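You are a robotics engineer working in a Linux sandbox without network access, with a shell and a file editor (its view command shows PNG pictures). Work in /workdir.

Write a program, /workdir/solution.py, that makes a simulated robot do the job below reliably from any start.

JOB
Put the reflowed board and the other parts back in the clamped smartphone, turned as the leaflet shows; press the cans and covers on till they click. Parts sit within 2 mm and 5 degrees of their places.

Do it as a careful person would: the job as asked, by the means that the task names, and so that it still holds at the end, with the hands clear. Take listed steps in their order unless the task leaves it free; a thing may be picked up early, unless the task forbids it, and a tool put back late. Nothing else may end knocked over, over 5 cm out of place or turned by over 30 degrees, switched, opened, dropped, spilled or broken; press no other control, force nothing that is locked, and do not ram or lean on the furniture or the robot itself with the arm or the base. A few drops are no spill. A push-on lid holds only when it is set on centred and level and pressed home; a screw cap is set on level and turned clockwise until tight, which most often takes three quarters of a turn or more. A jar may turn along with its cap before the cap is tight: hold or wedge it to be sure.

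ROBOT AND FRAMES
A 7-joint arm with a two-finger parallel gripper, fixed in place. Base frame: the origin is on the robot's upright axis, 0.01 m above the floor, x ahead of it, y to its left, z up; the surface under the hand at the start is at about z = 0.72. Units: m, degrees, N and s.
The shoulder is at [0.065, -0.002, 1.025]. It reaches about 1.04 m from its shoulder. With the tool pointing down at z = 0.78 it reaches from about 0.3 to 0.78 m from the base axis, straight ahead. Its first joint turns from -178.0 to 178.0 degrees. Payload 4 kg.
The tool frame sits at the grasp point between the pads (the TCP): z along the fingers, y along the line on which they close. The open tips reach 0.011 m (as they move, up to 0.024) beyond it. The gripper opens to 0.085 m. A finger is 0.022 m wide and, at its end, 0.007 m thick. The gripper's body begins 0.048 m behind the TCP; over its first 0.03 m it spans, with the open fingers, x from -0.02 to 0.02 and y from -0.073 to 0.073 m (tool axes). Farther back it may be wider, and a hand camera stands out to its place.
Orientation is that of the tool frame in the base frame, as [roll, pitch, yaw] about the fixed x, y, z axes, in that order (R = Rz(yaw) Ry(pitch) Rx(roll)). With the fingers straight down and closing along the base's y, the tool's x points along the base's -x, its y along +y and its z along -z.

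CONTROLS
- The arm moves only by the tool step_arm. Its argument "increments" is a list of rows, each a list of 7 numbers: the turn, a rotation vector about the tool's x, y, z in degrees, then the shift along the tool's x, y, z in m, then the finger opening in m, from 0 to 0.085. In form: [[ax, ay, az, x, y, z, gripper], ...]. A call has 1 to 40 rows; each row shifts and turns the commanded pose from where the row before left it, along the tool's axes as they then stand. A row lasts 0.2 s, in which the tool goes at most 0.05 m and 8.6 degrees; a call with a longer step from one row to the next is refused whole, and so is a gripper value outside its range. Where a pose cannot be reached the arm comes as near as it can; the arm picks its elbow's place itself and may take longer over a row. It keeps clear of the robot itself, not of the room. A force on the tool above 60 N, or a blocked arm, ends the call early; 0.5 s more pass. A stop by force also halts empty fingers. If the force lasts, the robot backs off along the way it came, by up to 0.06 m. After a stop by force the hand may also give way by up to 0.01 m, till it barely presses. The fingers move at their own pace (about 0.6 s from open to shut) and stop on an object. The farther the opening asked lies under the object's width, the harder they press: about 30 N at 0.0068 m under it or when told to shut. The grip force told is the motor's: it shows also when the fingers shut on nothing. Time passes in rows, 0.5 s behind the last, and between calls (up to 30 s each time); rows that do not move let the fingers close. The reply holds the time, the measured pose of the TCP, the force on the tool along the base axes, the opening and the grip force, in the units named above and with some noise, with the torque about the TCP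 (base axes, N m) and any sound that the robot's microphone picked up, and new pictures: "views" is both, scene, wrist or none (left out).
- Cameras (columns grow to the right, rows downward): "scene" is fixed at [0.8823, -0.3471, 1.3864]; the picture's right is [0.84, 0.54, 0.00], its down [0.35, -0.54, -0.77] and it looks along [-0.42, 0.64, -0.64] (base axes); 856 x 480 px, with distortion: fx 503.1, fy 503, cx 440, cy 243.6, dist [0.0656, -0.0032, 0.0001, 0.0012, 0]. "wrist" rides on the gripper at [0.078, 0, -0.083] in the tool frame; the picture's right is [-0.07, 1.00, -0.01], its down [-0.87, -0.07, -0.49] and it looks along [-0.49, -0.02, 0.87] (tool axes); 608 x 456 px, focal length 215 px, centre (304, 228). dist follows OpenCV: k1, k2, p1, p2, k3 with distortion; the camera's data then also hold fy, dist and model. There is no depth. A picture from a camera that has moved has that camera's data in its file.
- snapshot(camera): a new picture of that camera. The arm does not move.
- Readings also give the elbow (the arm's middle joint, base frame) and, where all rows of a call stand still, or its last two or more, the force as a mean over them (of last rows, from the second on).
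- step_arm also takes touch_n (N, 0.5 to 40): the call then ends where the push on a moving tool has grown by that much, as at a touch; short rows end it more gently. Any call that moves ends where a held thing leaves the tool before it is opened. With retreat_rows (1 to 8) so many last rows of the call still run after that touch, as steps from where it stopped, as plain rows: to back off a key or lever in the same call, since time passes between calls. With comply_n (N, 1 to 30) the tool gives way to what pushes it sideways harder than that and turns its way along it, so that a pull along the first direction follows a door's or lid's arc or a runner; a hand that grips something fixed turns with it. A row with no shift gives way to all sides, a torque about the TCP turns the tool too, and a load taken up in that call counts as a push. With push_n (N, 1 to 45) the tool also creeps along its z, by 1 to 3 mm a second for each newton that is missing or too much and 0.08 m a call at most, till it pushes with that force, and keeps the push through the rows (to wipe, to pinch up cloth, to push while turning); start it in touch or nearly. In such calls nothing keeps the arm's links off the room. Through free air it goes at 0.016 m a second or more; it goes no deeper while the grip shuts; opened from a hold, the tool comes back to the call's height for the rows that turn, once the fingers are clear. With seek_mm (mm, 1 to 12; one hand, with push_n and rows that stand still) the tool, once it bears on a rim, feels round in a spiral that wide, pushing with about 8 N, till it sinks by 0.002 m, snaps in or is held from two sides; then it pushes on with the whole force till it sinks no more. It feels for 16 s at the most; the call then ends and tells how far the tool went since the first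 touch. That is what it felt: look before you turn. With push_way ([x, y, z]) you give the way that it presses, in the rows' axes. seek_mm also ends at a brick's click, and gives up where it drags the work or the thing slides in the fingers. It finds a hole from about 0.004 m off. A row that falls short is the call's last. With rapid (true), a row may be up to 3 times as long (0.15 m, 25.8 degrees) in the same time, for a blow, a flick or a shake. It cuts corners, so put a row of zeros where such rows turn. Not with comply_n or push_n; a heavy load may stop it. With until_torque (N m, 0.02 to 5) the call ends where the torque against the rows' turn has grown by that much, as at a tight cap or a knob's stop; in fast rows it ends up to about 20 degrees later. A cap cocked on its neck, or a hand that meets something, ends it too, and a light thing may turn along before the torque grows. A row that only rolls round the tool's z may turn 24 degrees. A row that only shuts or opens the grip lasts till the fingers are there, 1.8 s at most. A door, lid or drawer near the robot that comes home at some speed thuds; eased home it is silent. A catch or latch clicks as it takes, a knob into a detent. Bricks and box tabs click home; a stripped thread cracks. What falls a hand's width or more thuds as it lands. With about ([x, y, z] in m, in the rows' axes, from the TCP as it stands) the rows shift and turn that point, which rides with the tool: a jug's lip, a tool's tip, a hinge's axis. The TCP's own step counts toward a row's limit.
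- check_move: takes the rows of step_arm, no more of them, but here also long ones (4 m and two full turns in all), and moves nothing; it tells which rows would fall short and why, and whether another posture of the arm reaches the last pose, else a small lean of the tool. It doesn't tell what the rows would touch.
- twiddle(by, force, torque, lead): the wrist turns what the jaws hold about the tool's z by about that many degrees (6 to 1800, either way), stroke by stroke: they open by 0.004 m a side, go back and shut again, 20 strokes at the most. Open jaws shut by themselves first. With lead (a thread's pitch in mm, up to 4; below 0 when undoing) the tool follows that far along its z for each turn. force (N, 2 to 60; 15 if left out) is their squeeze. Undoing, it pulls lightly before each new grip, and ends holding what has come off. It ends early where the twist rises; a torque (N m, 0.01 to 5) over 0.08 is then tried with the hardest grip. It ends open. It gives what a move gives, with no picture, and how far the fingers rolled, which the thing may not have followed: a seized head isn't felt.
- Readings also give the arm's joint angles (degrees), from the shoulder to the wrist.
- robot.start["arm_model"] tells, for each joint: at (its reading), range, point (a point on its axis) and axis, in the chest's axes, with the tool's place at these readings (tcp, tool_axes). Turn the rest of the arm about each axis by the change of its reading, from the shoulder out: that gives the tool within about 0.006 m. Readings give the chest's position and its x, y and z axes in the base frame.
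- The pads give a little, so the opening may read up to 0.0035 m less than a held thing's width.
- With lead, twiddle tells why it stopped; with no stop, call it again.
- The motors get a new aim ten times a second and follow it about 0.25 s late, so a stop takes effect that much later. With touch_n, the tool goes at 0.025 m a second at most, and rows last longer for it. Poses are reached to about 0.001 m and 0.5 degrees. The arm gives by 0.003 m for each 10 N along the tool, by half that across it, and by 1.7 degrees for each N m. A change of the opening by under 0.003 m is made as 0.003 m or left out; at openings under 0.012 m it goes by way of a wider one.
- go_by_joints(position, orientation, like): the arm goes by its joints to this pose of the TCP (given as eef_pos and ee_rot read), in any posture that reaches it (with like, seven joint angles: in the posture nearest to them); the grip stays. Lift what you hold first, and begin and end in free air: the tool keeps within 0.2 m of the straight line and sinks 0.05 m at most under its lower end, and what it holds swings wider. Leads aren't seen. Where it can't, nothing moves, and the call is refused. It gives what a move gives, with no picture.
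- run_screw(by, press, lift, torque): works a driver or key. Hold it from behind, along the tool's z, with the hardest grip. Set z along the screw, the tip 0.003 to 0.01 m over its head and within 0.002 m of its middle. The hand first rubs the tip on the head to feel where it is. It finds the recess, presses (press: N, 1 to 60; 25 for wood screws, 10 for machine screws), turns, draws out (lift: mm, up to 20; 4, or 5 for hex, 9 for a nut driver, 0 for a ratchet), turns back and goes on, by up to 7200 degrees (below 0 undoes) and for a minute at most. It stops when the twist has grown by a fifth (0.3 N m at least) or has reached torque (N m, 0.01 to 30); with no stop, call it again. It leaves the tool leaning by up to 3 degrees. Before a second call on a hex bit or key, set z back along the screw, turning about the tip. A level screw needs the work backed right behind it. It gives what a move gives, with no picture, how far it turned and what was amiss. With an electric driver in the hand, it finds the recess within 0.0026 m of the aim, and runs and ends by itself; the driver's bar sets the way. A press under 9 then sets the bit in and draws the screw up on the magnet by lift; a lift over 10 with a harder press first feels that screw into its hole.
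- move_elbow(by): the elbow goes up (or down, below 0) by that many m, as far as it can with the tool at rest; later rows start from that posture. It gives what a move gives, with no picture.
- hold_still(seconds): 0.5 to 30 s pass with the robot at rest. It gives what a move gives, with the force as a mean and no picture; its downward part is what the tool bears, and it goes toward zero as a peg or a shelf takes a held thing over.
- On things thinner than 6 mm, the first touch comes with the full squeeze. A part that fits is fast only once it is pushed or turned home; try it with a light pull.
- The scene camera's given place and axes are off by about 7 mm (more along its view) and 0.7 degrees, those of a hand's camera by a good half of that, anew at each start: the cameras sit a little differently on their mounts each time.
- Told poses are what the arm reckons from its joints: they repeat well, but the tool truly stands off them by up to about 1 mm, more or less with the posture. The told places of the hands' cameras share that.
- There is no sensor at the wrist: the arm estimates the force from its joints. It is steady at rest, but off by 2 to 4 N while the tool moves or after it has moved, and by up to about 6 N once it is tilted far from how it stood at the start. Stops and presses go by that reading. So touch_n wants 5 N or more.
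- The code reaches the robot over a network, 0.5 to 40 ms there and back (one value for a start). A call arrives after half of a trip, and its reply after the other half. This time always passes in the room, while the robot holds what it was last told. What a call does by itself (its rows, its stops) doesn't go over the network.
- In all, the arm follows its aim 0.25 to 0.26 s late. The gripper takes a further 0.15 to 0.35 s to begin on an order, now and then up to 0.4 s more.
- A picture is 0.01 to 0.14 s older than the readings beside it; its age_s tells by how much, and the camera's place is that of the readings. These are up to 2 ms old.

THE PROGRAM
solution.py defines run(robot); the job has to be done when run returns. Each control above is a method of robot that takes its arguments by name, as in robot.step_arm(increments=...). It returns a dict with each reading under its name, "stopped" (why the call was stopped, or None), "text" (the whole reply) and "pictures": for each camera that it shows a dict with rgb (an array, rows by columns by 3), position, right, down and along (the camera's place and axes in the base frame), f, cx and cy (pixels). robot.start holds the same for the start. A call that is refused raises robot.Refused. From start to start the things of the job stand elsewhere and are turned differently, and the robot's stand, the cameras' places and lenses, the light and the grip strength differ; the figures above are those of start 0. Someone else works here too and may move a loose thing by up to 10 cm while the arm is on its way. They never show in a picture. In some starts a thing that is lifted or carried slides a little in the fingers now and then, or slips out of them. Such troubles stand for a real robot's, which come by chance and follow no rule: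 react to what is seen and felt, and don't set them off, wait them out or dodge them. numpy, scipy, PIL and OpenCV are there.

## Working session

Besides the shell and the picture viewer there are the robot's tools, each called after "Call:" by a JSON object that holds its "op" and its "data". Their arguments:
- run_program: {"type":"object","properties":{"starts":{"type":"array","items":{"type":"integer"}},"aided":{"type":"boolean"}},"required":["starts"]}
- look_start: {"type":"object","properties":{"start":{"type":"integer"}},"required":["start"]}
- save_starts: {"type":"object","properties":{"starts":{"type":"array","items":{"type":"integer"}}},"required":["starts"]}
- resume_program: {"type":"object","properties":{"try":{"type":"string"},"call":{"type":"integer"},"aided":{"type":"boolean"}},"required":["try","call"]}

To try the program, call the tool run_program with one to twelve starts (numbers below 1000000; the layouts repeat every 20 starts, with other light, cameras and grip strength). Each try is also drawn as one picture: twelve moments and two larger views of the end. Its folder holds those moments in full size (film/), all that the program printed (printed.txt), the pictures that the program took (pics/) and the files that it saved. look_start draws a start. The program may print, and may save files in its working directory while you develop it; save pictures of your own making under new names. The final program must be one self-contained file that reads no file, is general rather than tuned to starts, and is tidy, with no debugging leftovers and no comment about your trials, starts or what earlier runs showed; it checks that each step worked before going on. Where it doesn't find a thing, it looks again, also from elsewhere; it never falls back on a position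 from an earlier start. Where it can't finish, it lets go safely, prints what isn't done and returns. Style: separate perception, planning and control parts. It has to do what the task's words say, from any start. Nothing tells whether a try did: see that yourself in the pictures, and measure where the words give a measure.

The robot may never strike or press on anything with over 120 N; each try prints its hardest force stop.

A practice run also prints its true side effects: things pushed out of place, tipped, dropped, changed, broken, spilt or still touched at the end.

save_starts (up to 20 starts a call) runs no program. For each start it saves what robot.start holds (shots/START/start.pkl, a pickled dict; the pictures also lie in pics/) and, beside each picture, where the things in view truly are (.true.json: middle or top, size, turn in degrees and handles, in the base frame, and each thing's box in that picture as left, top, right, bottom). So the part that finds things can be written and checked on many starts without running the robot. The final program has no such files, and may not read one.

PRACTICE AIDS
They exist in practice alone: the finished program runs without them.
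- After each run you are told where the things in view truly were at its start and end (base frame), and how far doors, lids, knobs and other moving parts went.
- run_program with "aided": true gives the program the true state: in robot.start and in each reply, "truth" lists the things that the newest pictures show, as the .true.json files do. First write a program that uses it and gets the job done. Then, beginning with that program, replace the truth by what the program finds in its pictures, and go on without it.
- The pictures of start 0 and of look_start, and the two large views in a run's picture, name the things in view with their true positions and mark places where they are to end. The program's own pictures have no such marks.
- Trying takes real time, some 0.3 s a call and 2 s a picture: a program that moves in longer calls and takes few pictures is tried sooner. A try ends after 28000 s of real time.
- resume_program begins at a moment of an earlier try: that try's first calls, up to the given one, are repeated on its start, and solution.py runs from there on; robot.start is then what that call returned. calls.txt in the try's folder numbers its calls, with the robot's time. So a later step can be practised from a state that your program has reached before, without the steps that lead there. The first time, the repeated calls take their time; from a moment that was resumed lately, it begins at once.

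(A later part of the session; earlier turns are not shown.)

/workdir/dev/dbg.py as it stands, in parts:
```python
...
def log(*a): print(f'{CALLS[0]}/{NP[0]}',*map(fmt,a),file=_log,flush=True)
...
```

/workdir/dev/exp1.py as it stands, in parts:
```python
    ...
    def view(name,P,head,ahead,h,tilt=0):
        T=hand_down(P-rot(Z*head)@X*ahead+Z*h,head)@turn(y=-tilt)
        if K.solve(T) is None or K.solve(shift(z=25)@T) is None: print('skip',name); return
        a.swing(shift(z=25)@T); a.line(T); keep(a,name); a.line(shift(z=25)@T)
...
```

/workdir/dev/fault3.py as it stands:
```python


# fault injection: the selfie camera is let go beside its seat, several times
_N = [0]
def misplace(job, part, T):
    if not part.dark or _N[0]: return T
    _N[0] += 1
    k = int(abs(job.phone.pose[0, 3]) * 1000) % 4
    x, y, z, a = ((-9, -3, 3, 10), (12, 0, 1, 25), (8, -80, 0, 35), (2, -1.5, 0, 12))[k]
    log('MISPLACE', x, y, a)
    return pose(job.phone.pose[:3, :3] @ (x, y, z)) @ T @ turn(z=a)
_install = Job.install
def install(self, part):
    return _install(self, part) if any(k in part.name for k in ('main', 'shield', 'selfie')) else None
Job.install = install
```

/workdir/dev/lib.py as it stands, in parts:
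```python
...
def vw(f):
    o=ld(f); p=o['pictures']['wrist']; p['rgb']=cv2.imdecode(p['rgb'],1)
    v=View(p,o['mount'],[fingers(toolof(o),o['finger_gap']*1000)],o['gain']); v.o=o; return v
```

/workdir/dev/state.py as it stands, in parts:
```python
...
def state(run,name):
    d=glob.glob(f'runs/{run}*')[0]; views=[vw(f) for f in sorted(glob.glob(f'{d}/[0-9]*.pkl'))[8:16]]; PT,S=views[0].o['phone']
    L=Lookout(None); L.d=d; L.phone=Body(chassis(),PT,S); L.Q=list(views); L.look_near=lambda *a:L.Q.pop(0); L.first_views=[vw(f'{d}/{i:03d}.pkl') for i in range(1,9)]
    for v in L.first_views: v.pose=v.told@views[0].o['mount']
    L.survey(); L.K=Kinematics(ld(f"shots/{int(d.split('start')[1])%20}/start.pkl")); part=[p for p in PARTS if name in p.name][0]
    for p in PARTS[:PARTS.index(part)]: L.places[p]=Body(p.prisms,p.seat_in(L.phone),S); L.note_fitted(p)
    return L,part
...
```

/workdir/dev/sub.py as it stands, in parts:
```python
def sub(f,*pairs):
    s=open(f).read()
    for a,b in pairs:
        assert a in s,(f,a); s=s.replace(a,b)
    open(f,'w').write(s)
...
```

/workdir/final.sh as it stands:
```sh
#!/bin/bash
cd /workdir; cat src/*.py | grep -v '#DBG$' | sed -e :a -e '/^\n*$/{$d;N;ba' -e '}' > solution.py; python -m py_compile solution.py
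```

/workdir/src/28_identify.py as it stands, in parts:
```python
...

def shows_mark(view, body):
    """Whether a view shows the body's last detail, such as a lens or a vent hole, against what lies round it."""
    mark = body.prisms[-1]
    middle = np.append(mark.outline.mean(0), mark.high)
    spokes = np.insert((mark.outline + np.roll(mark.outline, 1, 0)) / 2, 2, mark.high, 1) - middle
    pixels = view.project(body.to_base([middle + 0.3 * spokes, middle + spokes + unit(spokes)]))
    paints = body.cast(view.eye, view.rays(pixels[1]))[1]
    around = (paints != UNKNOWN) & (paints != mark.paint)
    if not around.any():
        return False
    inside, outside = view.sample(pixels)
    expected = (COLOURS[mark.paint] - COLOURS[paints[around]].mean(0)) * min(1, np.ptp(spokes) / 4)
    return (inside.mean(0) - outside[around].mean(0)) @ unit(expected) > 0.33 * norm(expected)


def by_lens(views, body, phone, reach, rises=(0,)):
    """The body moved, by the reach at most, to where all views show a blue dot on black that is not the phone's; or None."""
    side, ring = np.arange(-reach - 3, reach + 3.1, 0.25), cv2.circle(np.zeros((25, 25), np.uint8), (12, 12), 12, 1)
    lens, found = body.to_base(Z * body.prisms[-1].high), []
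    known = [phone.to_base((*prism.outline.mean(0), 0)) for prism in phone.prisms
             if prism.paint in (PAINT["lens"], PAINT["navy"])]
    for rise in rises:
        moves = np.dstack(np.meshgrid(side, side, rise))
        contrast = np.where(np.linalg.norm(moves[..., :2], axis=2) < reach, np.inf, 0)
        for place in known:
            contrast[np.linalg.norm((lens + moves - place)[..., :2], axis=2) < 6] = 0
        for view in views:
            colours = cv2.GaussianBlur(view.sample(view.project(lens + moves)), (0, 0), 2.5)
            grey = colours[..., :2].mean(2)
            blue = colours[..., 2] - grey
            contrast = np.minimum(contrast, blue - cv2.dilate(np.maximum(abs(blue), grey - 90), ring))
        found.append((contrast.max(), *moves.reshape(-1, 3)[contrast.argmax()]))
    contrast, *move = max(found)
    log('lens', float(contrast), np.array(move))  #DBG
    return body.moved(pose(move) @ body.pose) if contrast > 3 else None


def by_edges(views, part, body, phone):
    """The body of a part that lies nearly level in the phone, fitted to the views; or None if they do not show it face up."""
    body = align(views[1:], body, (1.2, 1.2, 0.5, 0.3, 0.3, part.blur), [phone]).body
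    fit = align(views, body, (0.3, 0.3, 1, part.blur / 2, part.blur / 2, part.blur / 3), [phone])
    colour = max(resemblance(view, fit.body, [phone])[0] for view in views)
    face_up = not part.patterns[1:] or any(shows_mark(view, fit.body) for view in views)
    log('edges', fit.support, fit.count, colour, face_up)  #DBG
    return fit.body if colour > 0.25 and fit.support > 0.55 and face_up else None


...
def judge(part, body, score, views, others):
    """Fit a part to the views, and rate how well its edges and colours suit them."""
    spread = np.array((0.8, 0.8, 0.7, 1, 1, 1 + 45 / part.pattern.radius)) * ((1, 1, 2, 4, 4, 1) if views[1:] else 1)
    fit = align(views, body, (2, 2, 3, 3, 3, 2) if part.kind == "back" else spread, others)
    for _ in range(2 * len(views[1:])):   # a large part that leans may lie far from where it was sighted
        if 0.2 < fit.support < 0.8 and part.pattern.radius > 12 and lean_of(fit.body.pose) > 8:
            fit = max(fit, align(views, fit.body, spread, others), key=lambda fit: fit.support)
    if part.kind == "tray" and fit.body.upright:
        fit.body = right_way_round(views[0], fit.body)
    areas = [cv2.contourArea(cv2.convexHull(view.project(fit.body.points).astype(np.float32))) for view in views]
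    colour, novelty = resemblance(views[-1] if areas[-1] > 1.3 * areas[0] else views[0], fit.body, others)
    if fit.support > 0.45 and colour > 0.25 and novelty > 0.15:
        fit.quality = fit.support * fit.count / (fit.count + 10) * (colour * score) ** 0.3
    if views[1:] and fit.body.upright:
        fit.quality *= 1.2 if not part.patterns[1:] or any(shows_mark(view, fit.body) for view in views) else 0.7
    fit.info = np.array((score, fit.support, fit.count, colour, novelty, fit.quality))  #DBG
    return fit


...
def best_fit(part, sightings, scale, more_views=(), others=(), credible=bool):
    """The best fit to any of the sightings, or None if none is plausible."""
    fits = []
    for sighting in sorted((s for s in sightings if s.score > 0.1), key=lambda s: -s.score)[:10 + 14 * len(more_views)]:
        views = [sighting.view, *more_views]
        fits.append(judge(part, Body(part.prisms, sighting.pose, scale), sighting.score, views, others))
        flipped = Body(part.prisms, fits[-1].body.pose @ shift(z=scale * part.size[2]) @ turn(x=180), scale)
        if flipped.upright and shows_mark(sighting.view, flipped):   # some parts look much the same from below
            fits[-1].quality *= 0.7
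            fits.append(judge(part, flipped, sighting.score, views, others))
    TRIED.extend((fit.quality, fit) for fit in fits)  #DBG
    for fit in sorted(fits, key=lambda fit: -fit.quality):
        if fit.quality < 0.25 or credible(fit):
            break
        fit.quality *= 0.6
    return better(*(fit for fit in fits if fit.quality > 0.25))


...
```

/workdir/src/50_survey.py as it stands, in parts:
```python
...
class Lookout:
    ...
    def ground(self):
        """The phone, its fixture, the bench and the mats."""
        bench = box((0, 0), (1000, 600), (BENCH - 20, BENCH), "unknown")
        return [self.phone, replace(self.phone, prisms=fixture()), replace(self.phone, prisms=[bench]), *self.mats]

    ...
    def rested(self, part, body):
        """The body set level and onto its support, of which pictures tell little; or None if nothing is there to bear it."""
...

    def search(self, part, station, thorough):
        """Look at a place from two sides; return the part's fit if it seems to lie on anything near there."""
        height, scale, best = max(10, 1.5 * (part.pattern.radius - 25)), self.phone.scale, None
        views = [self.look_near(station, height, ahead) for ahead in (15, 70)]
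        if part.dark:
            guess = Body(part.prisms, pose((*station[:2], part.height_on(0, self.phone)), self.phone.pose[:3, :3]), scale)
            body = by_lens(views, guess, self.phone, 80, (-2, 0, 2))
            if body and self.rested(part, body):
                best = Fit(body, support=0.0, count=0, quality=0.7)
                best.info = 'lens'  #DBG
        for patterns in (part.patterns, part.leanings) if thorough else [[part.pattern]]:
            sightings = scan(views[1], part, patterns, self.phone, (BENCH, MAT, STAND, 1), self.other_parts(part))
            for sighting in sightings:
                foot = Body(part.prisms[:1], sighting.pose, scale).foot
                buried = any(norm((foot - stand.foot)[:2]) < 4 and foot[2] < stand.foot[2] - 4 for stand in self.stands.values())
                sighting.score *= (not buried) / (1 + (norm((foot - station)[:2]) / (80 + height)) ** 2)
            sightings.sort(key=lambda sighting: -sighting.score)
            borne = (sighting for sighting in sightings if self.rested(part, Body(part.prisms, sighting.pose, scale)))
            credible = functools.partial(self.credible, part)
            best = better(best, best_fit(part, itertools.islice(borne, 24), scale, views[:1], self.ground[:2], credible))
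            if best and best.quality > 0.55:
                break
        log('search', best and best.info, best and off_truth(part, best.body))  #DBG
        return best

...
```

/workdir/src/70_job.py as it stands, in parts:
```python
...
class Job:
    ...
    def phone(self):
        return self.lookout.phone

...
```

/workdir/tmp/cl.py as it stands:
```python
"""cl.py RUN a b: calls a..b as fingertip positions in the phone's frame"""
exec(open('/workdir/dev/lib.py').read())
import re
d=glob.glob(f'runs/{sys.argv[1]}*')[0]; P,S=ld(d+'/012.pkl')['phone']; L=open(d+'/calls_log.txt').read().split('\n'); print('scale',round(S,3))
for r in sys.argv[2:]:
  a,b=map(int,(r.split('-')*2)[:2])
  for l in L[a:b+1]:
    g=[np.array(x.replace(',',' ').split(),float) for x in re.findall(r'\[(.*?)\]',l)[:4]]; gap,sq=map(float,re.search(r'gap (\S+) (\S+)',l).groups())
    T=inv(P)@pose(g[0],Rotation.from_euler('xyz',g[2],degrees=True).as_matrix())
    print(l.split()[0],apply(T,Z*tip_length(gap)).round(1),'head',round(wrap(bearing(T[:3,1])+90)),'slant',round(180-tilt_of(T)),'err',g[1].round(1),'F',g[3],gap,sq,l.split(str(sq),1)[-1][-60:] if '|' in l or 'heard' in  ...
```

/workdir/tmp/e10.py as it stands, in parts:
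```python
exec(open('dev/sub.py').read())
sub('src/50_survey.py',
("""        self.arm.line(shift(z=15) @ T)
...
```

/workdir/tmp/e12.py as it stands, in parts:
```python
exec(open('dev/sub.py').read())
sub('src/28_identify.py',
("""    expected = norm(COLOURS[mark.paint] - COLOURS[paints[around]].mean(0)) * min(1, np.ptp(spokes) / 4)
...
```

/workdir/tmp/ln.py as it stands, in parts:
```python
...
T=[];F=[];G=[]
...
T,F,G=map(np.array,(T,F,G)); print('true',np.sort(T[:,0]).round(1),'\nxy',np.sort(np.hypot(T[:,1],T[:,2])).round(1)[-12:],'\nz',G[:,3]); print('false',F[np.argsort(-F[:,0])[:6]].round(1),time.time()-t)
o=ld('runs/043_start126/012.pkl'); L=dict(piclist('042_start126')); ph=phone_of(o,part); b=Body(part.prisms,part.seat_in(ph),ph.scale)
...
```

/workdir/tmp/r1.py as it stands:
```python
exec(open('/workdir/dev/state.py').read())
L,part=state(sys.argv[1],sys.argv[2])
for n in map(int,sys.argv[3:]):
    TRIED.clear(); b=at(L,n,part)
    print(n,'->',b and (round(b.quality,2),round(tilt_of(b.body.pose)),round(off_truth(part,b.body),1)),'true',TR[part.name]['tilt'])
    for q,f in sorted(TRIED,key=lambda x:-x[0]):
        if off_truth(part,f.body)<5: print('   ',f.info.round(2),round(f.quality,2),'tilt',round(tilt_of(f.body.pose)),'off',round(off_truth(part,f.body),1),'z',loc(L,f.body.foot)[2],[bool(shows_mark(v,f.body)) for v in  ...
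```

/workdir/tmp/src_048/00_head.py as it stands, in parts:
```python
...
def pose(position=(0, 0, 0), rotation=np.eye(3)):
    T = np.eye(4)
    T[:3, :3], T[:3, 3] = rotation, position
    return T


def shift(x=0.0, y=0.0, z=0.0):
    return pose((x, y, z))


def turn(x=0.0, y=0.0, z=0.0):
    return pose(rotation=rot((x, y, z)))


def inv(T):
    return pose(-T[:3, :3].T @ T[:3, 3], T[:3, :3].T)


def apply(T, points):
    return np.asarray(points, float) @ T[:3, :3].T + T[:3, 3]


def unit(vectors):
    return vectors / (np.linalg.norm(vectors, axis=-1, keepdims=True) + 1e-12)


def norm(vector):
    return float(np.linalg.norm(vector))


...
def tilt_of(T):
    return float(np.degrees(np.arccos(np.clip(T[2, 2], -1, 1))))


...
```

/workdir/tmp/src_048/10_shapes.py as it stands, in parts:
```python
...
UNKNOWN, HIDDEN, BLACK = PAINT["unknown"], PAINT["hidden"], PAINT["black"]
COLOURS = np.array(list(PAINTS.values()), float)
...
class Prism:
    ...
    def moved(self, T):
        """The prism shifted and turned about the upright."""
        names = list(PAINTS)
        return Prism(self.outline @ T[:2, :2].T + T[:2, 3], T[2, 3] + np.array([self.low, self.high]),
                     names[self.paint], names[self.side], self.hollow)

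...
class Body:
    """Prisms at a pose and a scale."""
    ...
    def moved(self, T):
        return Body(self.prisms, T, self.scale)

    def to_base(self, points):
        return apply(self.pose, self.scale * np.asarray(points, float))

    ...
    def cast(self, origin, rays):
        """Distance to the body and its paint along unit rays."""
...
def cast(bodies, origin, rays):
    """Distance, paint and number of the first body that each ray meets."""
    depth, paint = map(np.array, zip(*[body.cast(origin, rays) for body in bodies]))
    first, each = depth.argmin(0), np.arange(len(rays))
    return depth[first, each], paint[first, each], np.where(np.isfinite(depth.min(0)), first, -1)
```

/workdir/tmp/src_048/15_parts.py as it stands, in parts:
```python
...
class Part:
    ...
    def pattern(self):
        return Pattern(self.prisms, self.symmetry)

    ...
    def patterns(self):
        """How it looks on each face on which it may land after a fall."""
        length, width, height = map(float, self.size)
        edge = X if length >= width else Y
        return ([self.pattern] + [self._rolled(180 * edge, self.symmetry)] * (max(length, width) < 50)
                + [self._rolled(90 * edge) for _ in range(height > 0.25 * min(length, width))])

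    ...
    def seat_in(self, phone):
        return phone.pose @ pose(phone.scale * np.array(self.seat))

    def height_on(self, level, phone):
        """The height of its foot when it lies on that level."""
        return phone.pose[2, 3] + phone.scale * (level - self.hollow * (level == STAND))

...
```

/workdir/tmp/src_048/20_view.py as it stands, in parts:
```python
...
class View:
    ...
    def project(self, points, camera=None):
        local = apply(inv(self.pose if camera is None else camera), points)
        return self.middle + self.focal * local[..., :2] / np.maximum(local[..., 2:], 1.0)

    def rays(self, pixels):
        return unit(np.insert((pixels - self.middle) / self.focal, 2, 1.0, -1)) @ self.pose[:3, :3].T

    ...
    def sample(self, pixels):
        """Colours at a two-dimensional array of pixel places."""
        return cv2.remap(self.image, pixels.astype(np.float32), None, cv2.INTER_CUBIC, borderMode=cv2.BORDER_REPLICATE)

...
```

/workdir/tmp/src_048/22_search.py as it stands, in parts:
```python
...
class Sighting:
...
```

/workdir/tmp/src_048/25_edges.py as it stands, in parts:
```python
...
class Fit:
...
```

View /workdir/tmp/k124.png

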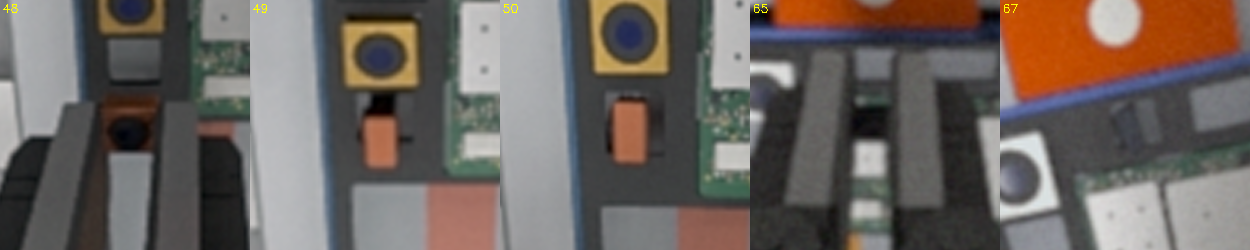

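```bash
cd /workdir && cat > tmp/e13.py <<'EOF'
exec(open('dev/sub.py').read())
sub('src/28_identify.py',
('''def shows_mark(view, body):
    """Whether a view shows the body's last detail, such as a lens or a vent hole, against what lies round it."""
''','''def shows_mark(views, body):
    """Whether any view shows the body's last detail, such as a lens or a vent hole, against what lies round it."""
'''),
("""    pixels = view.project(body.to_base([middle + 0.3 * spokes, middle + spokes + unit(spokes)]))
    paints = body.cast(view.eye, view.rays(pixels[1]))[1]
    around = (paints != UNKNOWN) & (paints != mark.paint)
    if not around.any():
        return False
    inside, outside = view.sample(pixels)
    expected = (COLOURS[mark.paint] - COLOURS[paints[around]].mean(0)) * min(1, np.ptp(spokes) / 4)
    return (inside.mean(0) - outside[around].mean(0)) @ unit(expected) > 0.33 * norm(expected)
""","""    for view in views:
        pixels = view.project(body.to_base([middle + 0.3 * spokes, middle + spokes + unit(spokes)]))
        paints = body.cast(view.eye, view.rays(pixels[1]))[1]
        around = (paints != UNKNOWN) & (paints != mark.paint)
        if around.any():
            inside, outside = view.sample(pixels)
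            expected = (COLOURS[mark.paint] - COLOURS[paints[around]].mean(0)) * min(1, np.ptp(spokes) / 4)
            if (inside.mean(0) - outside[around].mean(0)) @ unit(expected) > 0.33 * norm(expected):
                return True
    return False
"""),
("not part.patterns[1:] or any(shows_mark(view, fit.body) for view in views) else 0.7","not part.patterns[1:] or shows_mark(views, fit.body) else 0.7"),
("face_up = not part.patterns[1:] or any(shows_mark(view, fit.body) for view in views)","face_up = not part.patterns[1:] or shows_mark(views, fit.body)"),
("shows_mark(sighting.view, flipped):","shows_mark(views, flipped):"))
EOF
python tmp/e13.py; sed -i 's/\[bool(shows_mark(v,f.body)) for v in L.V\]/shows_mark(L.V,f.body)/' tmp/r1.py; export OMP_NUM_THREADS=1; python tmp/r1.py 035_start96 tray 142 | head -3;  python tmp/r1.py 039_start79 tray 576 | head -3; cat > tmp/r2.py <<'EOF'
exec(open('/workdir/dev/state.py').read())
for run,ns in (('047_start121',(69,133,189)),('047_start126',()),('048_start149',(64,)),('047_start79',())):
    L,part=state(run,'selfie')
    ns=ns or [int(l.split()[0].split('/')[1]) for l in open(L.d+'/log.txt') if ' search ' in l][:1]
    for n in ns:
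        V=[vw(f'{L.d}/{i:03d}.pkl') for i in (n,n-1)]; L.phone=L.phone.moved(V[0].o['phone'][0]); S=part.seat_in(L.phone)
        t=[t for v in V for t in v.o['truth'] if t['name']==part.name]
        print(run,n,t and (apply(inv(S),1000*np.array(t[0]['centre'])).round(1),t[0]['tilt']))
        for a in 0,90,180,270:
            f=judge(part,Body(part.prisms,S@turn(z=a)@shift(y=1)@part.patterns[2].lie,L.phone.scale),.3,V,L.ground[:2])
            print('  ',a,f.info.round(2),apply(inv(S),f.body.foot).round(1),round(tilt_of(f.body.pose)))
EOF
python tmp/r2.py
```

```text
142 -> (np.float64(0.68), 22, 1.1) true 24
    [  0.58   0.85 295.     0.5    0.56   0.68] 0.68 tilt 22 off 1.1 z -22.1 True
    [  0.56   0.69 284.     0.5    0.56   0.55] 0.55 tilt 22 off 1.2 z -22.2 True
576 -> (np.float64(0.81), 21, 1.0) true 22
    [  0.59   0.93 308.     0.66   0.69   0.81] 0.81 tilt 21 off 1.0 z -23.3 True
    [  0.57   0.93 308.     0.66   0.69   0.81] 0.81 tilt 21 off 1.0 z -23.2 True
047_start121 69 (array([-1.5,  0.3,  2.2]), 90)
   0 [ 0.3   0.31 13.    0.89  0.77  0.  ] [ 0.1  1.6 -0. ] 90
   90 [ 0.3   0.67 27.    0.84  0.71  0.32] [-1.2 -0.5  0.6] 89
   180 [ 0.3   0.29 38.    0.85  0.63  0.  ] [ 1.3 -0.8 -0.2] 91
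   270 [ 0.3   0.59 27.    0.81  0.67  0.28] [-0.3 -0.9  0.9] 86
047_start121 133 (array([-1.5,  0.3,  2.2]), 90)
   0 [ 0.3   0.29 21.    0.01  0.    0.  ] [-0.7 -0.6 -0.2] 88
   90 [ 0.3   0.22 23.    0.01  0.    0.  ] [-0.8 -0.6 -1. ] 90
   180 [ 0.3   0.36 11.    0.01  0.    0.  ] [-0.  -0.9  0.2] 90
   270 [0.3  0.2  2.   0.01 0.   0.  ] [ 1.  -0.1  0.1] 90
047_start121 189 (array([-1.5,  0.3,  2.2]), 90)
   0 [ 0.3   0.42 19.    0.01  0.    0.  ] [-1.1 -0.2 -0.1] 88
   90 [ 0.3   0.37 19.    0.01  0.    0.  ] [-0.7 -0.3 -0.8] 90
   180 [ 0.3   0.48 21.    0.01  0.    0.  ] [-1.1 -1.   2.1] 89
   270 [ 0.3   0.86 14.    0.01  0.    0.  ] [0.8 0.6 1.2] 89
048_start149 64 (array([-0.6,  0.1,  2. ]), 0)
   0 [ 0.3   0.75 16.    0.63  0.57  0.28] [-0.  -0.5  0.7] 90
   90 [ 0.3   0.4  25.    0.63  0.56  0.  ] [ 0.5 -0.4  0.6] 88
   180 [ 0.3   0.29 35.    0.61  0.57  0.  ] [-0.3  0.3 -0.9] 91
   270 [ 0.3   0.35 40.    0.6   0.55  0.  ] [-0.9  0.  -0.7] 93
```

```bash
cd /workdir && cat > tmp/e14.py <<'EOF'
exec(open('dev/sub.py').read())
sub('src/50_survey.py',
('''    def search(self, part, station, thorough):
''','''    def search_on_black(self, part, station, views):
        """The fit of a dark part on the phone: by its lens, or else on its side against the pale floor of its pocket."""
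        seat, scale = part.seat_in(self.phone), self.phone.scale
        guess = Body(part.prisms, pose((*station[:2], part.height_on(0, self.phone)), seat[:3, :3]), scale)
        body = by_lens(views, guess, self.phone, 80, (-2, 0, 2))
        if body and self.rested(part, body):
            return Fit(body, support=0.0, count=0, quality=0.7)
        lies = [seat @ turn(z=90 * quarter) @ shift(y=1) @ part.patterns[-1].lie for quarter in range(4)]
        sightings = [Sighting(0.5, T, views[1]) for T in lies if norm(T[:3, 3] - station) < 25]
        return best_fit(part, sightings, scale, views[:1], self.ground[:2])

    def search(self, part, station, thorough):
'''),
('''        height, scale, best = max(10, 1.5 * (part.pattern.radius - 25)), self.phone.scale, None
''','''        height, scale = max(10, 1.5 * (part.pattern.radius - 25)), self.phone.scale
'''),
('''        if part.dark:
            guess = Body(part.prisms, pose((*station[:2], part.height_on(0, self.phone)), self.phone.pose[:3, :3]), scale)
            body = by_lens(views, guess, self.phone, 80, (-2, 0, 2))
            if body and self.rested(part, body):
                best = Fit(body, support=0.0, count=0, quality=0.7)
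                best.info = 'lens'  #DBG
''','''        best = self.search_on_black(part, station, views) if part.dark else None
'''),
("log('search', best and best.info,","log('search', getattr(best, 'info', None),"))
EOF
python tmp/e14.py; sed 's/^    k = .*/    k = 3/; s/if not part.dark or _N\[0\]: return T/if not part.dark or _N[0] > 1: return T/' dev/fault3.py > dev/fault4.py; ./exp.sh dev/fault4.py; export OMP_NUM_THREADS=1; python tmp/r1.py 047_start121 selfie 69 | head -4
```

```text
69 -> None true 90
```

```bash
cd /workdir && sed -i 's/if norm(T\[:3, 3\] - station) < 25\]/if norm(T[:2, 3] - station[:2]) < 25]/' src/50_survey.py; ./exp.sh dev/fault4.py; export OMP_NUM_THREADS=1; python tmp/r1.py 047_start121 selfie 69 | head -4
```

```text
69 -> (np.float64(0.47), 90, 0.8) true 90
    [ 0.5   0.78 36.    0.85  0.74  0.47] 0.47 tilt 90 off 0.8 z -1.0 False
    [ 0.5   0.15 13.    0.87  0.76  0.  ] 0.0 tilt 90 off 2.4 z -1.8 False
    [ 0.5   0.15 26.    0.86  0.74  0.  ] 0.0 tilt 91 off 2.5 z -2.1 False
```

Call:
{"op": "run_program", "data": {"starts": [121,166,62,102], "aided": true}}

```text
start 121: the program ran to its end; ended at 1146 s after 844 calls; force stops 0; side effects: none; picture: runs/050_start121/film.png
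truly, at the start (base frame, m): reflowed main board middle [0.648, 0.274, 0.753], turned 61.0 degrees; main camera middle [0.587, 0.263, 0.754], turned -89.0 degrees; wide camera middle [0.589, 0.315, 0.754], turned -99.0 degrees; loudspeaker middle [0.535, 0.267, 0.753], turned -78.0 degrees; port board middle [0.475, 0.277, 0.753], turned -76.0 degrees; phone battery middle [0.675, -0.024, 0.753], turned -98.0 degrees; card tray middle [0.504, -0.032, 0.752], turned -82.0 degrees; large shield can middle [0.648, 0.334, 0.751], turned 93.0 degrees; small shield can middle [0.65, 0.395, 0.751], turned 176.0 degrees; board cover middle [0.575, -0.029, 0.75], turned 89.0 degrees; lower cover middle [0.473, 0.354, 0.75], turned 88.0 degrees; back cover middle [0.509, -0.294, 0.742], turned 70.0 degrees
truly, at the end (base frame, m): reflowed main board middle [0.644, 0.083, 0.766], turned -92.0 degrees; main camera middle [0.665, 0.113, 0.768], turned -92.0 degrees; wide camera middle [0.589, 0.315, 0.754], turned -98.0 degrees; macro camera middle [0.59, 0.36, 0.754], turned -99.0 degrees; selfie camera middle [0.668, 0.091, 0.767], turned -5.0 degrees; earpiece middle [0.535, 0.311, 0.753], turned 88.0 degrees; coin motor middle [0.536, 0.362, 0.753], turned 93.0 degrees; audio jack middle [0.54, 0.413, 0.753], turned 33.0 degrees; loudspeaker middle [0.535, 0.267, 0.753], turned -78.0 degrees; port board middle [0.475, 0.277, 0.753], turned -76.0 degrees; phone battery middle [0.675, -0.024, 0.753], turned -98.0 degrees; card tray middle [0.504, -0.032, 0.752], turned -82.0 degrees; large shield can middle [0.645, 0.077, 0.768], turned 88.0 degrees; small shield can middle [0.651, 0.095, 0.768], turned 89.0 degrees; board cover middle [0.575, -0.029, 0.75], turned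 89.0 degrees; lower cover middle [0.473, 0.354, 0.75], turned 88.0 degrees

start 166: the program ran to its end; ended at 496 s after 380 calls; force stops 0; side effects: none; picture: runs/050_start166/film.png
truly, at the start (base frame, m): reflowed main board middle [0.454, 0.564, 0.75], turned -35.0 degrees; main camera middle [0.448, 0.505, 0.751], turned -56.0 degrees; wide camera middle [0.403, 0.526, 0.751], turned -180.0 degrees; macro camera middle [0.357, 0.55, 0.751], turned -34.0 degrees; earpiece middle [0.291, 0.524, 0.75], turned -10.0 degrees; coin motor middle [0.313, 0.572, 0.75], turned 162.0 degrees; audio jack middle [0.377, 0.48, 0.75], turned 60.0 degrees; loudspeaker middle [0.42, 0.461, 0.75], turned -9.0 degrees; port board middle [0.39, 0.404, 0.75], turned 1.0 degrees; phone battery middle [0.668, 0.276, 0.751], turned 155.0 degrees; card tray middle [0.532, 0.159, 0.749], turned -45.0 degrees; large shield can middle [0.405, 0.592, 0.748], turned 155.0 degrees; small shield can middle [0.35, 0.62, 0.748], turned 52.0 degrees; board cover middle [0.601, 0.209, 0.748], turned -61.0 degrees; lower cover middle [0.307, 0.442, 0.748], turned 154.0 degrees; back cover middle [0.684, 0.136, 0.747], turned 146.0 degrees
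truly, at the end (base frame, m): reflowed main board middle [0.576, 0.361, 0.764], turned -46.0 degrees; main camera middle [0.57, 0.397, 0.765], turned -136.0 degrees; wide camera middle [0.403, 0.526, 0.751], turned -180.0 degrees; macro camera middle [0.357, 0.55, 0.751], turned -34.0 degrees; selfie camera middle [0.587, 0.384, 0.764], turned 138.0 degrees; earpiece middle [0.292, 0.524, 0.75], turned -10.0 degrees; audio jack middle [0.377, 0.48, 0.75], turned 60.0 degrees; loudspeaker middle [0.42, 0.461, 0.75], turned -9.0 degrees; port board middle [0.39, 0.404, 0.75], turned 1.0 degrees; phone battery middle [0.668, 0.276, 0.751], turned 155.0 degrees; card tray middle [0.532, 0.159, 0.749], turned -45.0 degrees; large shield can middle [0.581, 0.357, 0.765], turned 134.0 degrees; small shield can middle [0.572, 0.375, 0.765], turned -46.0 degrees; board cover middle [0.601, 0.209, 0.748], turned -61.0 degrees; lower cover middle [0.307, 0.442, 0.748], turned 154.0 degrees; back cover middle [0.684, 0.136, 0.747], turned 146.0 degrees

start 62: the program ran to its end; ended at 778 s after 552 calls; force stops 0; side effects: none; picture: runs/050_start62/film.png
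truly, at the start (base frame, m): reflowed main board middle [0.468, 0.378, 0.752], turned -25.0 degrees; main camera middle [0.437, 0.313, 0.753], turned 131.0 degrees; wide camera middle [0.401, 0.349, 0.753], turned -32.0 degrees; macro camera middle [0.364, 0.383, 0.753], turned -63.0 degrees; selfie camera middle [0.322, 0.417, 0.752], turned 108.0 degrees; earpiece middle [0.286, 0.371, 0.752], turned -31.0 degrees; coin motor middle [0.325, 0.338, 0.752], turned -39.0 degrees; audio jack middle [0.365, 0.305, 0.752], turned 47.0 degrees; loudspeaker middle [0.41, 0.269, 0.752], turned -60.0 degrees; port board middle [0.355, 0.222, 0.752], turned 137.0 degrees; phone battery middle [0.741, 0.09, 0.752], turned 118.0 degrees; card tray middle [0.58, -0.003, 0.751], turned -73.0 degrees; large shield can middle [0.421, 0.413, 0.75], turned -33.0 degrees; small shield can middle [0.371, 0.454, 0.75], turned 54.0 degrees; board cover middle [0.656, 0.043, 0.749], turned 117.0 degrees; lower cover middle [0.287, 0.283, 0.749], turned 142.0 degrees
truly, at the end (base frame, m): wide camera middle [0.401, 0.349, 0.753], turned -32.0 degrees; loudspeaker middle [0.41, 0.269, 0.752], turned -60.0 degrees; port board middle [0.355, 0.222, 0.752], turned 137.0 degrees; phone battery middle [0.741, 0.09, 0.752], turned 118.0 degrees; card tray middle [0.58, -0.003, 0.751], turned -73.0 degrees; board cover middle [0.656, 0.043, 0.749], turned 117.0 degrees; lower cover middle [0.287, 0.283, 0.749], turned 142.0 degrees; back cover middle [0.617, -0.122, 0.745], turned 10.0 degrees; blue parts board middle [0.7, 0.003, 0.743], turned -58.0 degrees; display box middle [1.0, -0.275, 0.692], turned -49.0 degrees; screen cloth middle [1.034, -0.256, 0.945], its own corners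 [[1.041, -0.113, 0.945], [0.894, -0.244, 0.945], [1.026, -0.393, 0.945], [1.173, -0.262, 0.945]], 100% lying open; display box middle [1.0, -0.275, 0.655], turned -54.0 degrees
Not done: the selfie camera is not fitted, because it is nowhere to be seen.
Not done: the back cover is not fitted, because the selfie camera is missing under it.

start 102: the program ran to its end; ended at 605 s after 492 calls; force stops 0; side effects: none; picture: runs/050_start102/film.png
truly, at the start (base frame, m): reflowed main board middle [0.468, 0.378, 0.752], turned -25.0 degrees; main camera middle [0.437, 0.313, 0.753], turned 131.0 degrees; wide camera middle [0.401, 0.349, 0.753], turned -32.0 degrees; earpiece middle [0.286, 0.371, 0.752], turned -31.0 degrees; audio jack middle [0.365, 0.305, 0.752], turned 47.0 degrees; loudspeaker middle [0.41, 0.269, 0.752], turned -60.0 degrees; port board middle [0.355, 0.222, 0.752], turned 137.0 degrees; phone battery middle [0.741, 0.09, 0.752], turned 118.0 degrees; card tray middle [0.58, -0.003, 0.751], turned -73.0 degrees; large shield can middle [0.421, 0.413, 0.75], turned -33.0 degrees; small shield can middle [0.371, 0.454, 0.75], turned 54.0 degrees; board cover middle [0.656, 0.043, 0.749], turned 117.0 degrees; lower cover middle [0.287, 0.283, 0.749], turned 142.0 degrees; back cover middle [0.617, -0.122, 0.745], turned 10.0 degrees; blue parts board middle [0.358, 0.337, 0.743], turned -39.0 degrees
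truly, at the end (base frame, m): reflowed main board middle [0.6, 0.214, 0.766], turned -51.0 degrees; main camera middle [0.596, 0.252, 0.768], turned 39.0 degrees; wide camera middle [0.401, 0.349, 0.753], turned -32.0 degrees; macro camera middle [0.364, 0.383, 0.753], turned -63.0 degrees; selfie camera middle [0.615, 0.237, 0.766], turned 129.0 degrees; coin motor middle [0.325, 0.338, 0.752], turned -39.0 degrees; audio jack middle [0.365, 0.305, 0.752], turned 47.0 degrees; loudspeaker middle [0.409, 0.269, 0.752], turned -61.0 degrees; port board middle [0.355, 0.222, 0.752], turned 137.0 degrees; phone battery middle [0.741, 0.09, 0.752], turned 118.0 degrees; card tray middle [0.58, -0.003, 0.751], turned -73.0 degrees; large shield can middle [0.605, 0.209, 0.768], turned -51.0 degrees; small shield can middle [0.597, 0.229, 0.768], turned -51.0 degrees; board cover middle [0.656, 0.043, 0.749], turned 117.0 degrees; lower cover middle [0.287, 0.283, 0.749], turned 142.0 degrees; back cover middle [0.617, -0.122, 0.745], turned 10.0 degrees
```

```bash
cd /workdir; for s in 62 121; do python dev/lg.py 050_start$s -p selfie | cut -c1-130 | grep -e inspect -e TROUB -e pinch -e MISPL -e drag -e "search \[" -e shove -e felt -e "!" -e "##"| head -26; done; python dev/lg.py 050_start62 -p selfie | cut -c1-130 | sed -n 12,24p
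```

```text
## 050_start62 7 attempts
270/48 MISPLACE 2 -1.5 12
284/50 inspect 1 1 1 None true [-1 0.1 -0.5 -1.4 180]
284/50 TROUBLE it is not to be seen face up on its seat
316/66 search [0.19 0.84 37 0.7 0.69 0.36] [-92.8 -8.2 -24.1 -10.4 89.6 180]
324/70 search [0.22 0.79 33 0.71 0.7 0.34] [-5.7 -71.6 -23.8 3.3 89 180]
432/120 drag 0 [-19.19 -13.21 0 0 0 0]
551/178 TROUBLE it is nowhere to be seen
## 050_start121 16 attempts
267/48 MISPLACE 2 -1.5 12
281/50 inspect 1 1 1 [-0.4 -1.84 0 0 -0 -0.02] true [-1.2 -1.9 -0.9 0.4 26]
288/50 drag 0 [0.4 -1.84 0 0 0 -0.02]
302/52 inspect 1 1 1 None true [-0.2 -2.9 -1.9 0.4 44]
302/52 TROUBLE it is not to be seen face up on its seat
310/56 inspect 1 1 1 [0.02 -2.2 0.24 -0.01 0.03 0.02] true [-0.2 -2.9 -1.9 0.4 44]
317/56 drag 0 [0.02 2.2 0 0 0 0.02]
331/58 inspect 1 1 1 [0.25 -1.77 0 0 -0 -0.03] true [-1.2 -2.9 -1.9 0.4 35]
338/58 drag 0 [0.25 1.77 0 0 0 -0.03]
352/60 inspect 1 1 1 None true [-0.2 -2.9 -1.9 0.4 43]
352/60 TROUBLE it is not to be seen face up on its seat
360/64 inspect 1 1 1 [0.38 -2.31 0.24 -0.01 0.03 0.03] true [-0.2 -2.9 -1.9 0.4 43]
367/64 drag 0 [0.38 2.31 0 0 0 0.03]
381/66 inspect 1 1 1 None true [-0.2 -2.9 -1.9 0.4 40]
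381/66 TROUBLE it is not to be seen face up on its seat
389/70 inspect 1 1 1 [0.28 -2.18 0.24 -0.01 0.03 -0.02] true [-0.2 -2.9 -1.9 0.4 40]
396/70 drag 0 [0.28 2.18 0 0 0 -0.02]
410/72 inspect 1 1 1 [0.65 -1.96 -0 0 -0 0.05] true [-0.2 -2.9 -1.9 0.4 32]
417/72 drag 0 [0.65 1.96 0 0 0 0.05]
431/74 inspect 1 1 1 None true [-0.2 -2.9 -1.9 0.4 44]
431/74 TROUBLE it is not to be seen face up on its seat
439/78 inspect 1 1 1 [0.05 -2.11 0.24 -0.01 0.03 0.02] true [-0.2 -2.9 -1.9 0.4 44]
446/78 drag 0 [0.05 2.11 0 0 0 0.02]
460/80 inspect 1 1 1 None true [-7 -31.2 1.1 43.4 0]
460/80 TROUBLE it is not to be seen face up on its seat
284/50 inspect 1 1 1 None true [-1 0.1 -0.5 -1.4 180]
284/50 TROUBLE it is not to be seen face up on its seat
284/50 ===== selfie camera 26.791
288/52 lens 0.672 [0.25 1.25 -2]
288/52    earlier 0.309 0.661 0.561 41 0.667 [-75.6 9.1 -26.4 1.5 87.8 180]
288/52 search None None
304/60 mat [-0.01 -0.13 0]
304/60 mat [0.1 0.06 -0]
308/62 lens 0.0259 [39.75 -39 0]
308/62    earlier 0.279 0.562 0.273 55 0.526 [-72.3 9.3 -19.3 1.1 89 180]
308/62    earlier 0.279 0.562 0.375 32 0.782 [-72.3 9.3 -19.3 1.1 89 180]
308/62 search None None
312/64 lens 0.65 [-70.25 -30.75 -2]
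```

```bash
cd /workdir && cat > tmp/f1.py <<'EOF'
import glob,collections
N=collections.Counter(); F=collections.defaultdict(list); S=collections.defaultdict(list)
for d in sorted(glob.glob('runs/02[5-9]_*')+glob.glob('runs/03[0-5]_*')+glob.glob('runs/04[13689]_*')):
    try: L=open(d+'/log.txt').read().split('\n')
    except OSError: continue
    name=None
    for i,l in enumerate(L):
        w=l.split()
        if len(w)<2: continue
        if w[1]=='=====': name=' '.join(w[2:-1])
        if w[1]=='inspect': ins=l
        if w[1]=='felt':
            N[name]+=1
            if abs(float(w[2]))>.8: F[name].append((d[5:],w[2],ins[ins.index('['):]))
        if 'passed its limit' in l and w[1]=='!': S[name].append(d[5:]+':'+w[0])
for n in N: print(n,N[n],'high',len(F[n]),'stops',S[n])
for f in F['selfie camera']: print(*f)
EOF
python tmp/f1.py; python tmp/cl.py 048_start149 372-380 | cut -c1-130; cat dev/touchtest.py | head -50
```

```text
reflowed main board 85 high 1 stops []
wide camera 82 high 0 stops []
macro camera 83 high 0 stops []
main camera 82 high 0 stops ['033_start62:720/98']
selfie camera 84 high 1 stops ['048_start149:379/62']
earpiece 83 high 0 stops []
port board 82 high 4 stops []
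audio jack 81 high 2 stops []
loudspeaker 81 high 0 stops []
phone battery 116 high 36 stops []
coin motor 82 high 0 stops []
028_start56 6.801 [0.55 0.92 -0.03 -0 0 0.06] true [-1.2 -0.2 -0 4.2 0]
scale 1.047
372 [ 0.3 62.  27.7] head 180 slant 0 err [56.2  5.6 -0.3] F [-0.1 -2.7  0.3] 85.2 0.1 
373 [ 0.2 62.2 14.8] head 180 slant 0 err [ 0.   0.1 -0.2] F [ 0.1 -2.6  0.3] 0.0 30.9 
374 [ 0.1 62.4  7. ] head 180 slant 0 err [0.2 0.2 0.2] F [-0.7 -1.8  0.2] 0.0 31.1 
375 [ 0.2 62.4  5.3] head 180 slant 0 err [0.2 0.1 0. ] F [ 0.9 -1.6  0.1] 0.0 31.3 
376 [ 0.3 62.6  4.1] head 180 slant 0 err [0.4 0.1 0.3] F [ 1.4 -1.1  0.2] 0.0 31.7 
377 [ 0.3 62.3  2.4] head 180 slant 0 err [ 0.2 -0.   0.1] F [ 0.4 -1.5  0.4] 0.0 30.9 
378 [ 0.3 62.6  2.3] head 180 slant 0 err [0.4 0.1 1.5] F [ 0.3 -1.1  1.6] 0.0 30.9 
379 [-0.3 63.5  2.3] head 180 slant 0 err [1.2 0.8 3.3] F [ 1.1 -2.   0.8] 3.6 2.5 
380 [ 0.2 62.9  2.1] head 180 slant 0 err [-0.5 -0.5  0. ] F [ 0.7 -1.9 -0.5] 6.5 0.1 


def run(robot):
    job = Job(robot); arm, lookout = job.arm, job.lookout
    lookout.measure_phone(); lookout.survey()
    parts = [p for p in PARTS if p.name in ('macro camera', 'main camera', 'selfie camera', 'coin motor')]
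    for p in parts: job.install(p)
    rng = np.random.default_rng(int(time.time())); N = collections.Counter(); S = collections.Counter()
    for rnd in range(4):
        for p in list(parts):
            seat = p.seat_in(job.phone); top = Body(p.prisms, seat, job.phone.scale).points[:, 2].max()
            for mode in 'ABC':
                if p not in parts: break
                base = hand_down(np.append(seat[:2, 3], top), yaw_of(job.phone.pose) + 180)
                def at(z):
                    return shift(z=z) @ base @ shift(dx, dy + 3.7 * (mode == 'B')) @ turn(y=4 * (mode == 'C')) @ shift(z=-tip_length(0))
                dx = dy = 0
                arm.swing(raised(job.phone, at(0))); arm.grip(0); arm.line(at(4), pace=5)
                for k in range(16):
                    W = []
                    for j in range(3):
                        dx, dy = rng.uniform(-.6, .6, 2); u = rng.uniform(-.6, .6)
                        W += [shift(z=4) @ W[-1]] if W else []
                        W += [at(1.5 + u)] * 3 + [at(u)] * 4 + [at(u - 1.5)] * 3
                    W.append(shift(z=5) @ W[-1])
                    try:
                        arm._follow(W); N[p.name, mode] += 3
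                    except Trouble as t:
                        S[p.name, mode] += 1; log('SPIKE', p.name, mode, arm.tool[2, 3] - at(0)[2, 3]); break
                job.withdraw(); lookout.look_near(seat[:3, 3]); off = true_seat(p)
                if norm(off[:3]) > 2 or off[4] > 3:
                    log('OUT', p.name, mode, off); parts.remove(p)
    for k in sorted(N): print(k, N[k], S[k])
```

```bash
cd /workdir && rm -rf tmp/src_050 && cp -r src tmp/src_050 && ./final.sh && grep -c -e DBG -e "log(" -e truth solution.py; grep -n "log(" solution.py; wc solution.py; awk 'length>131' solution.py | wc -l
```

```text
2
424:    red, green, blue = np.moveaxis(np.log(np.maximum(colours, 0) + 20), -1, 0)
748:    return np.exp(np.average(np.log(scores + 0.01), weights=weights)), np.average(scores - rivals, weights=weights)
  2036  12899 106780 solution.py
0
```

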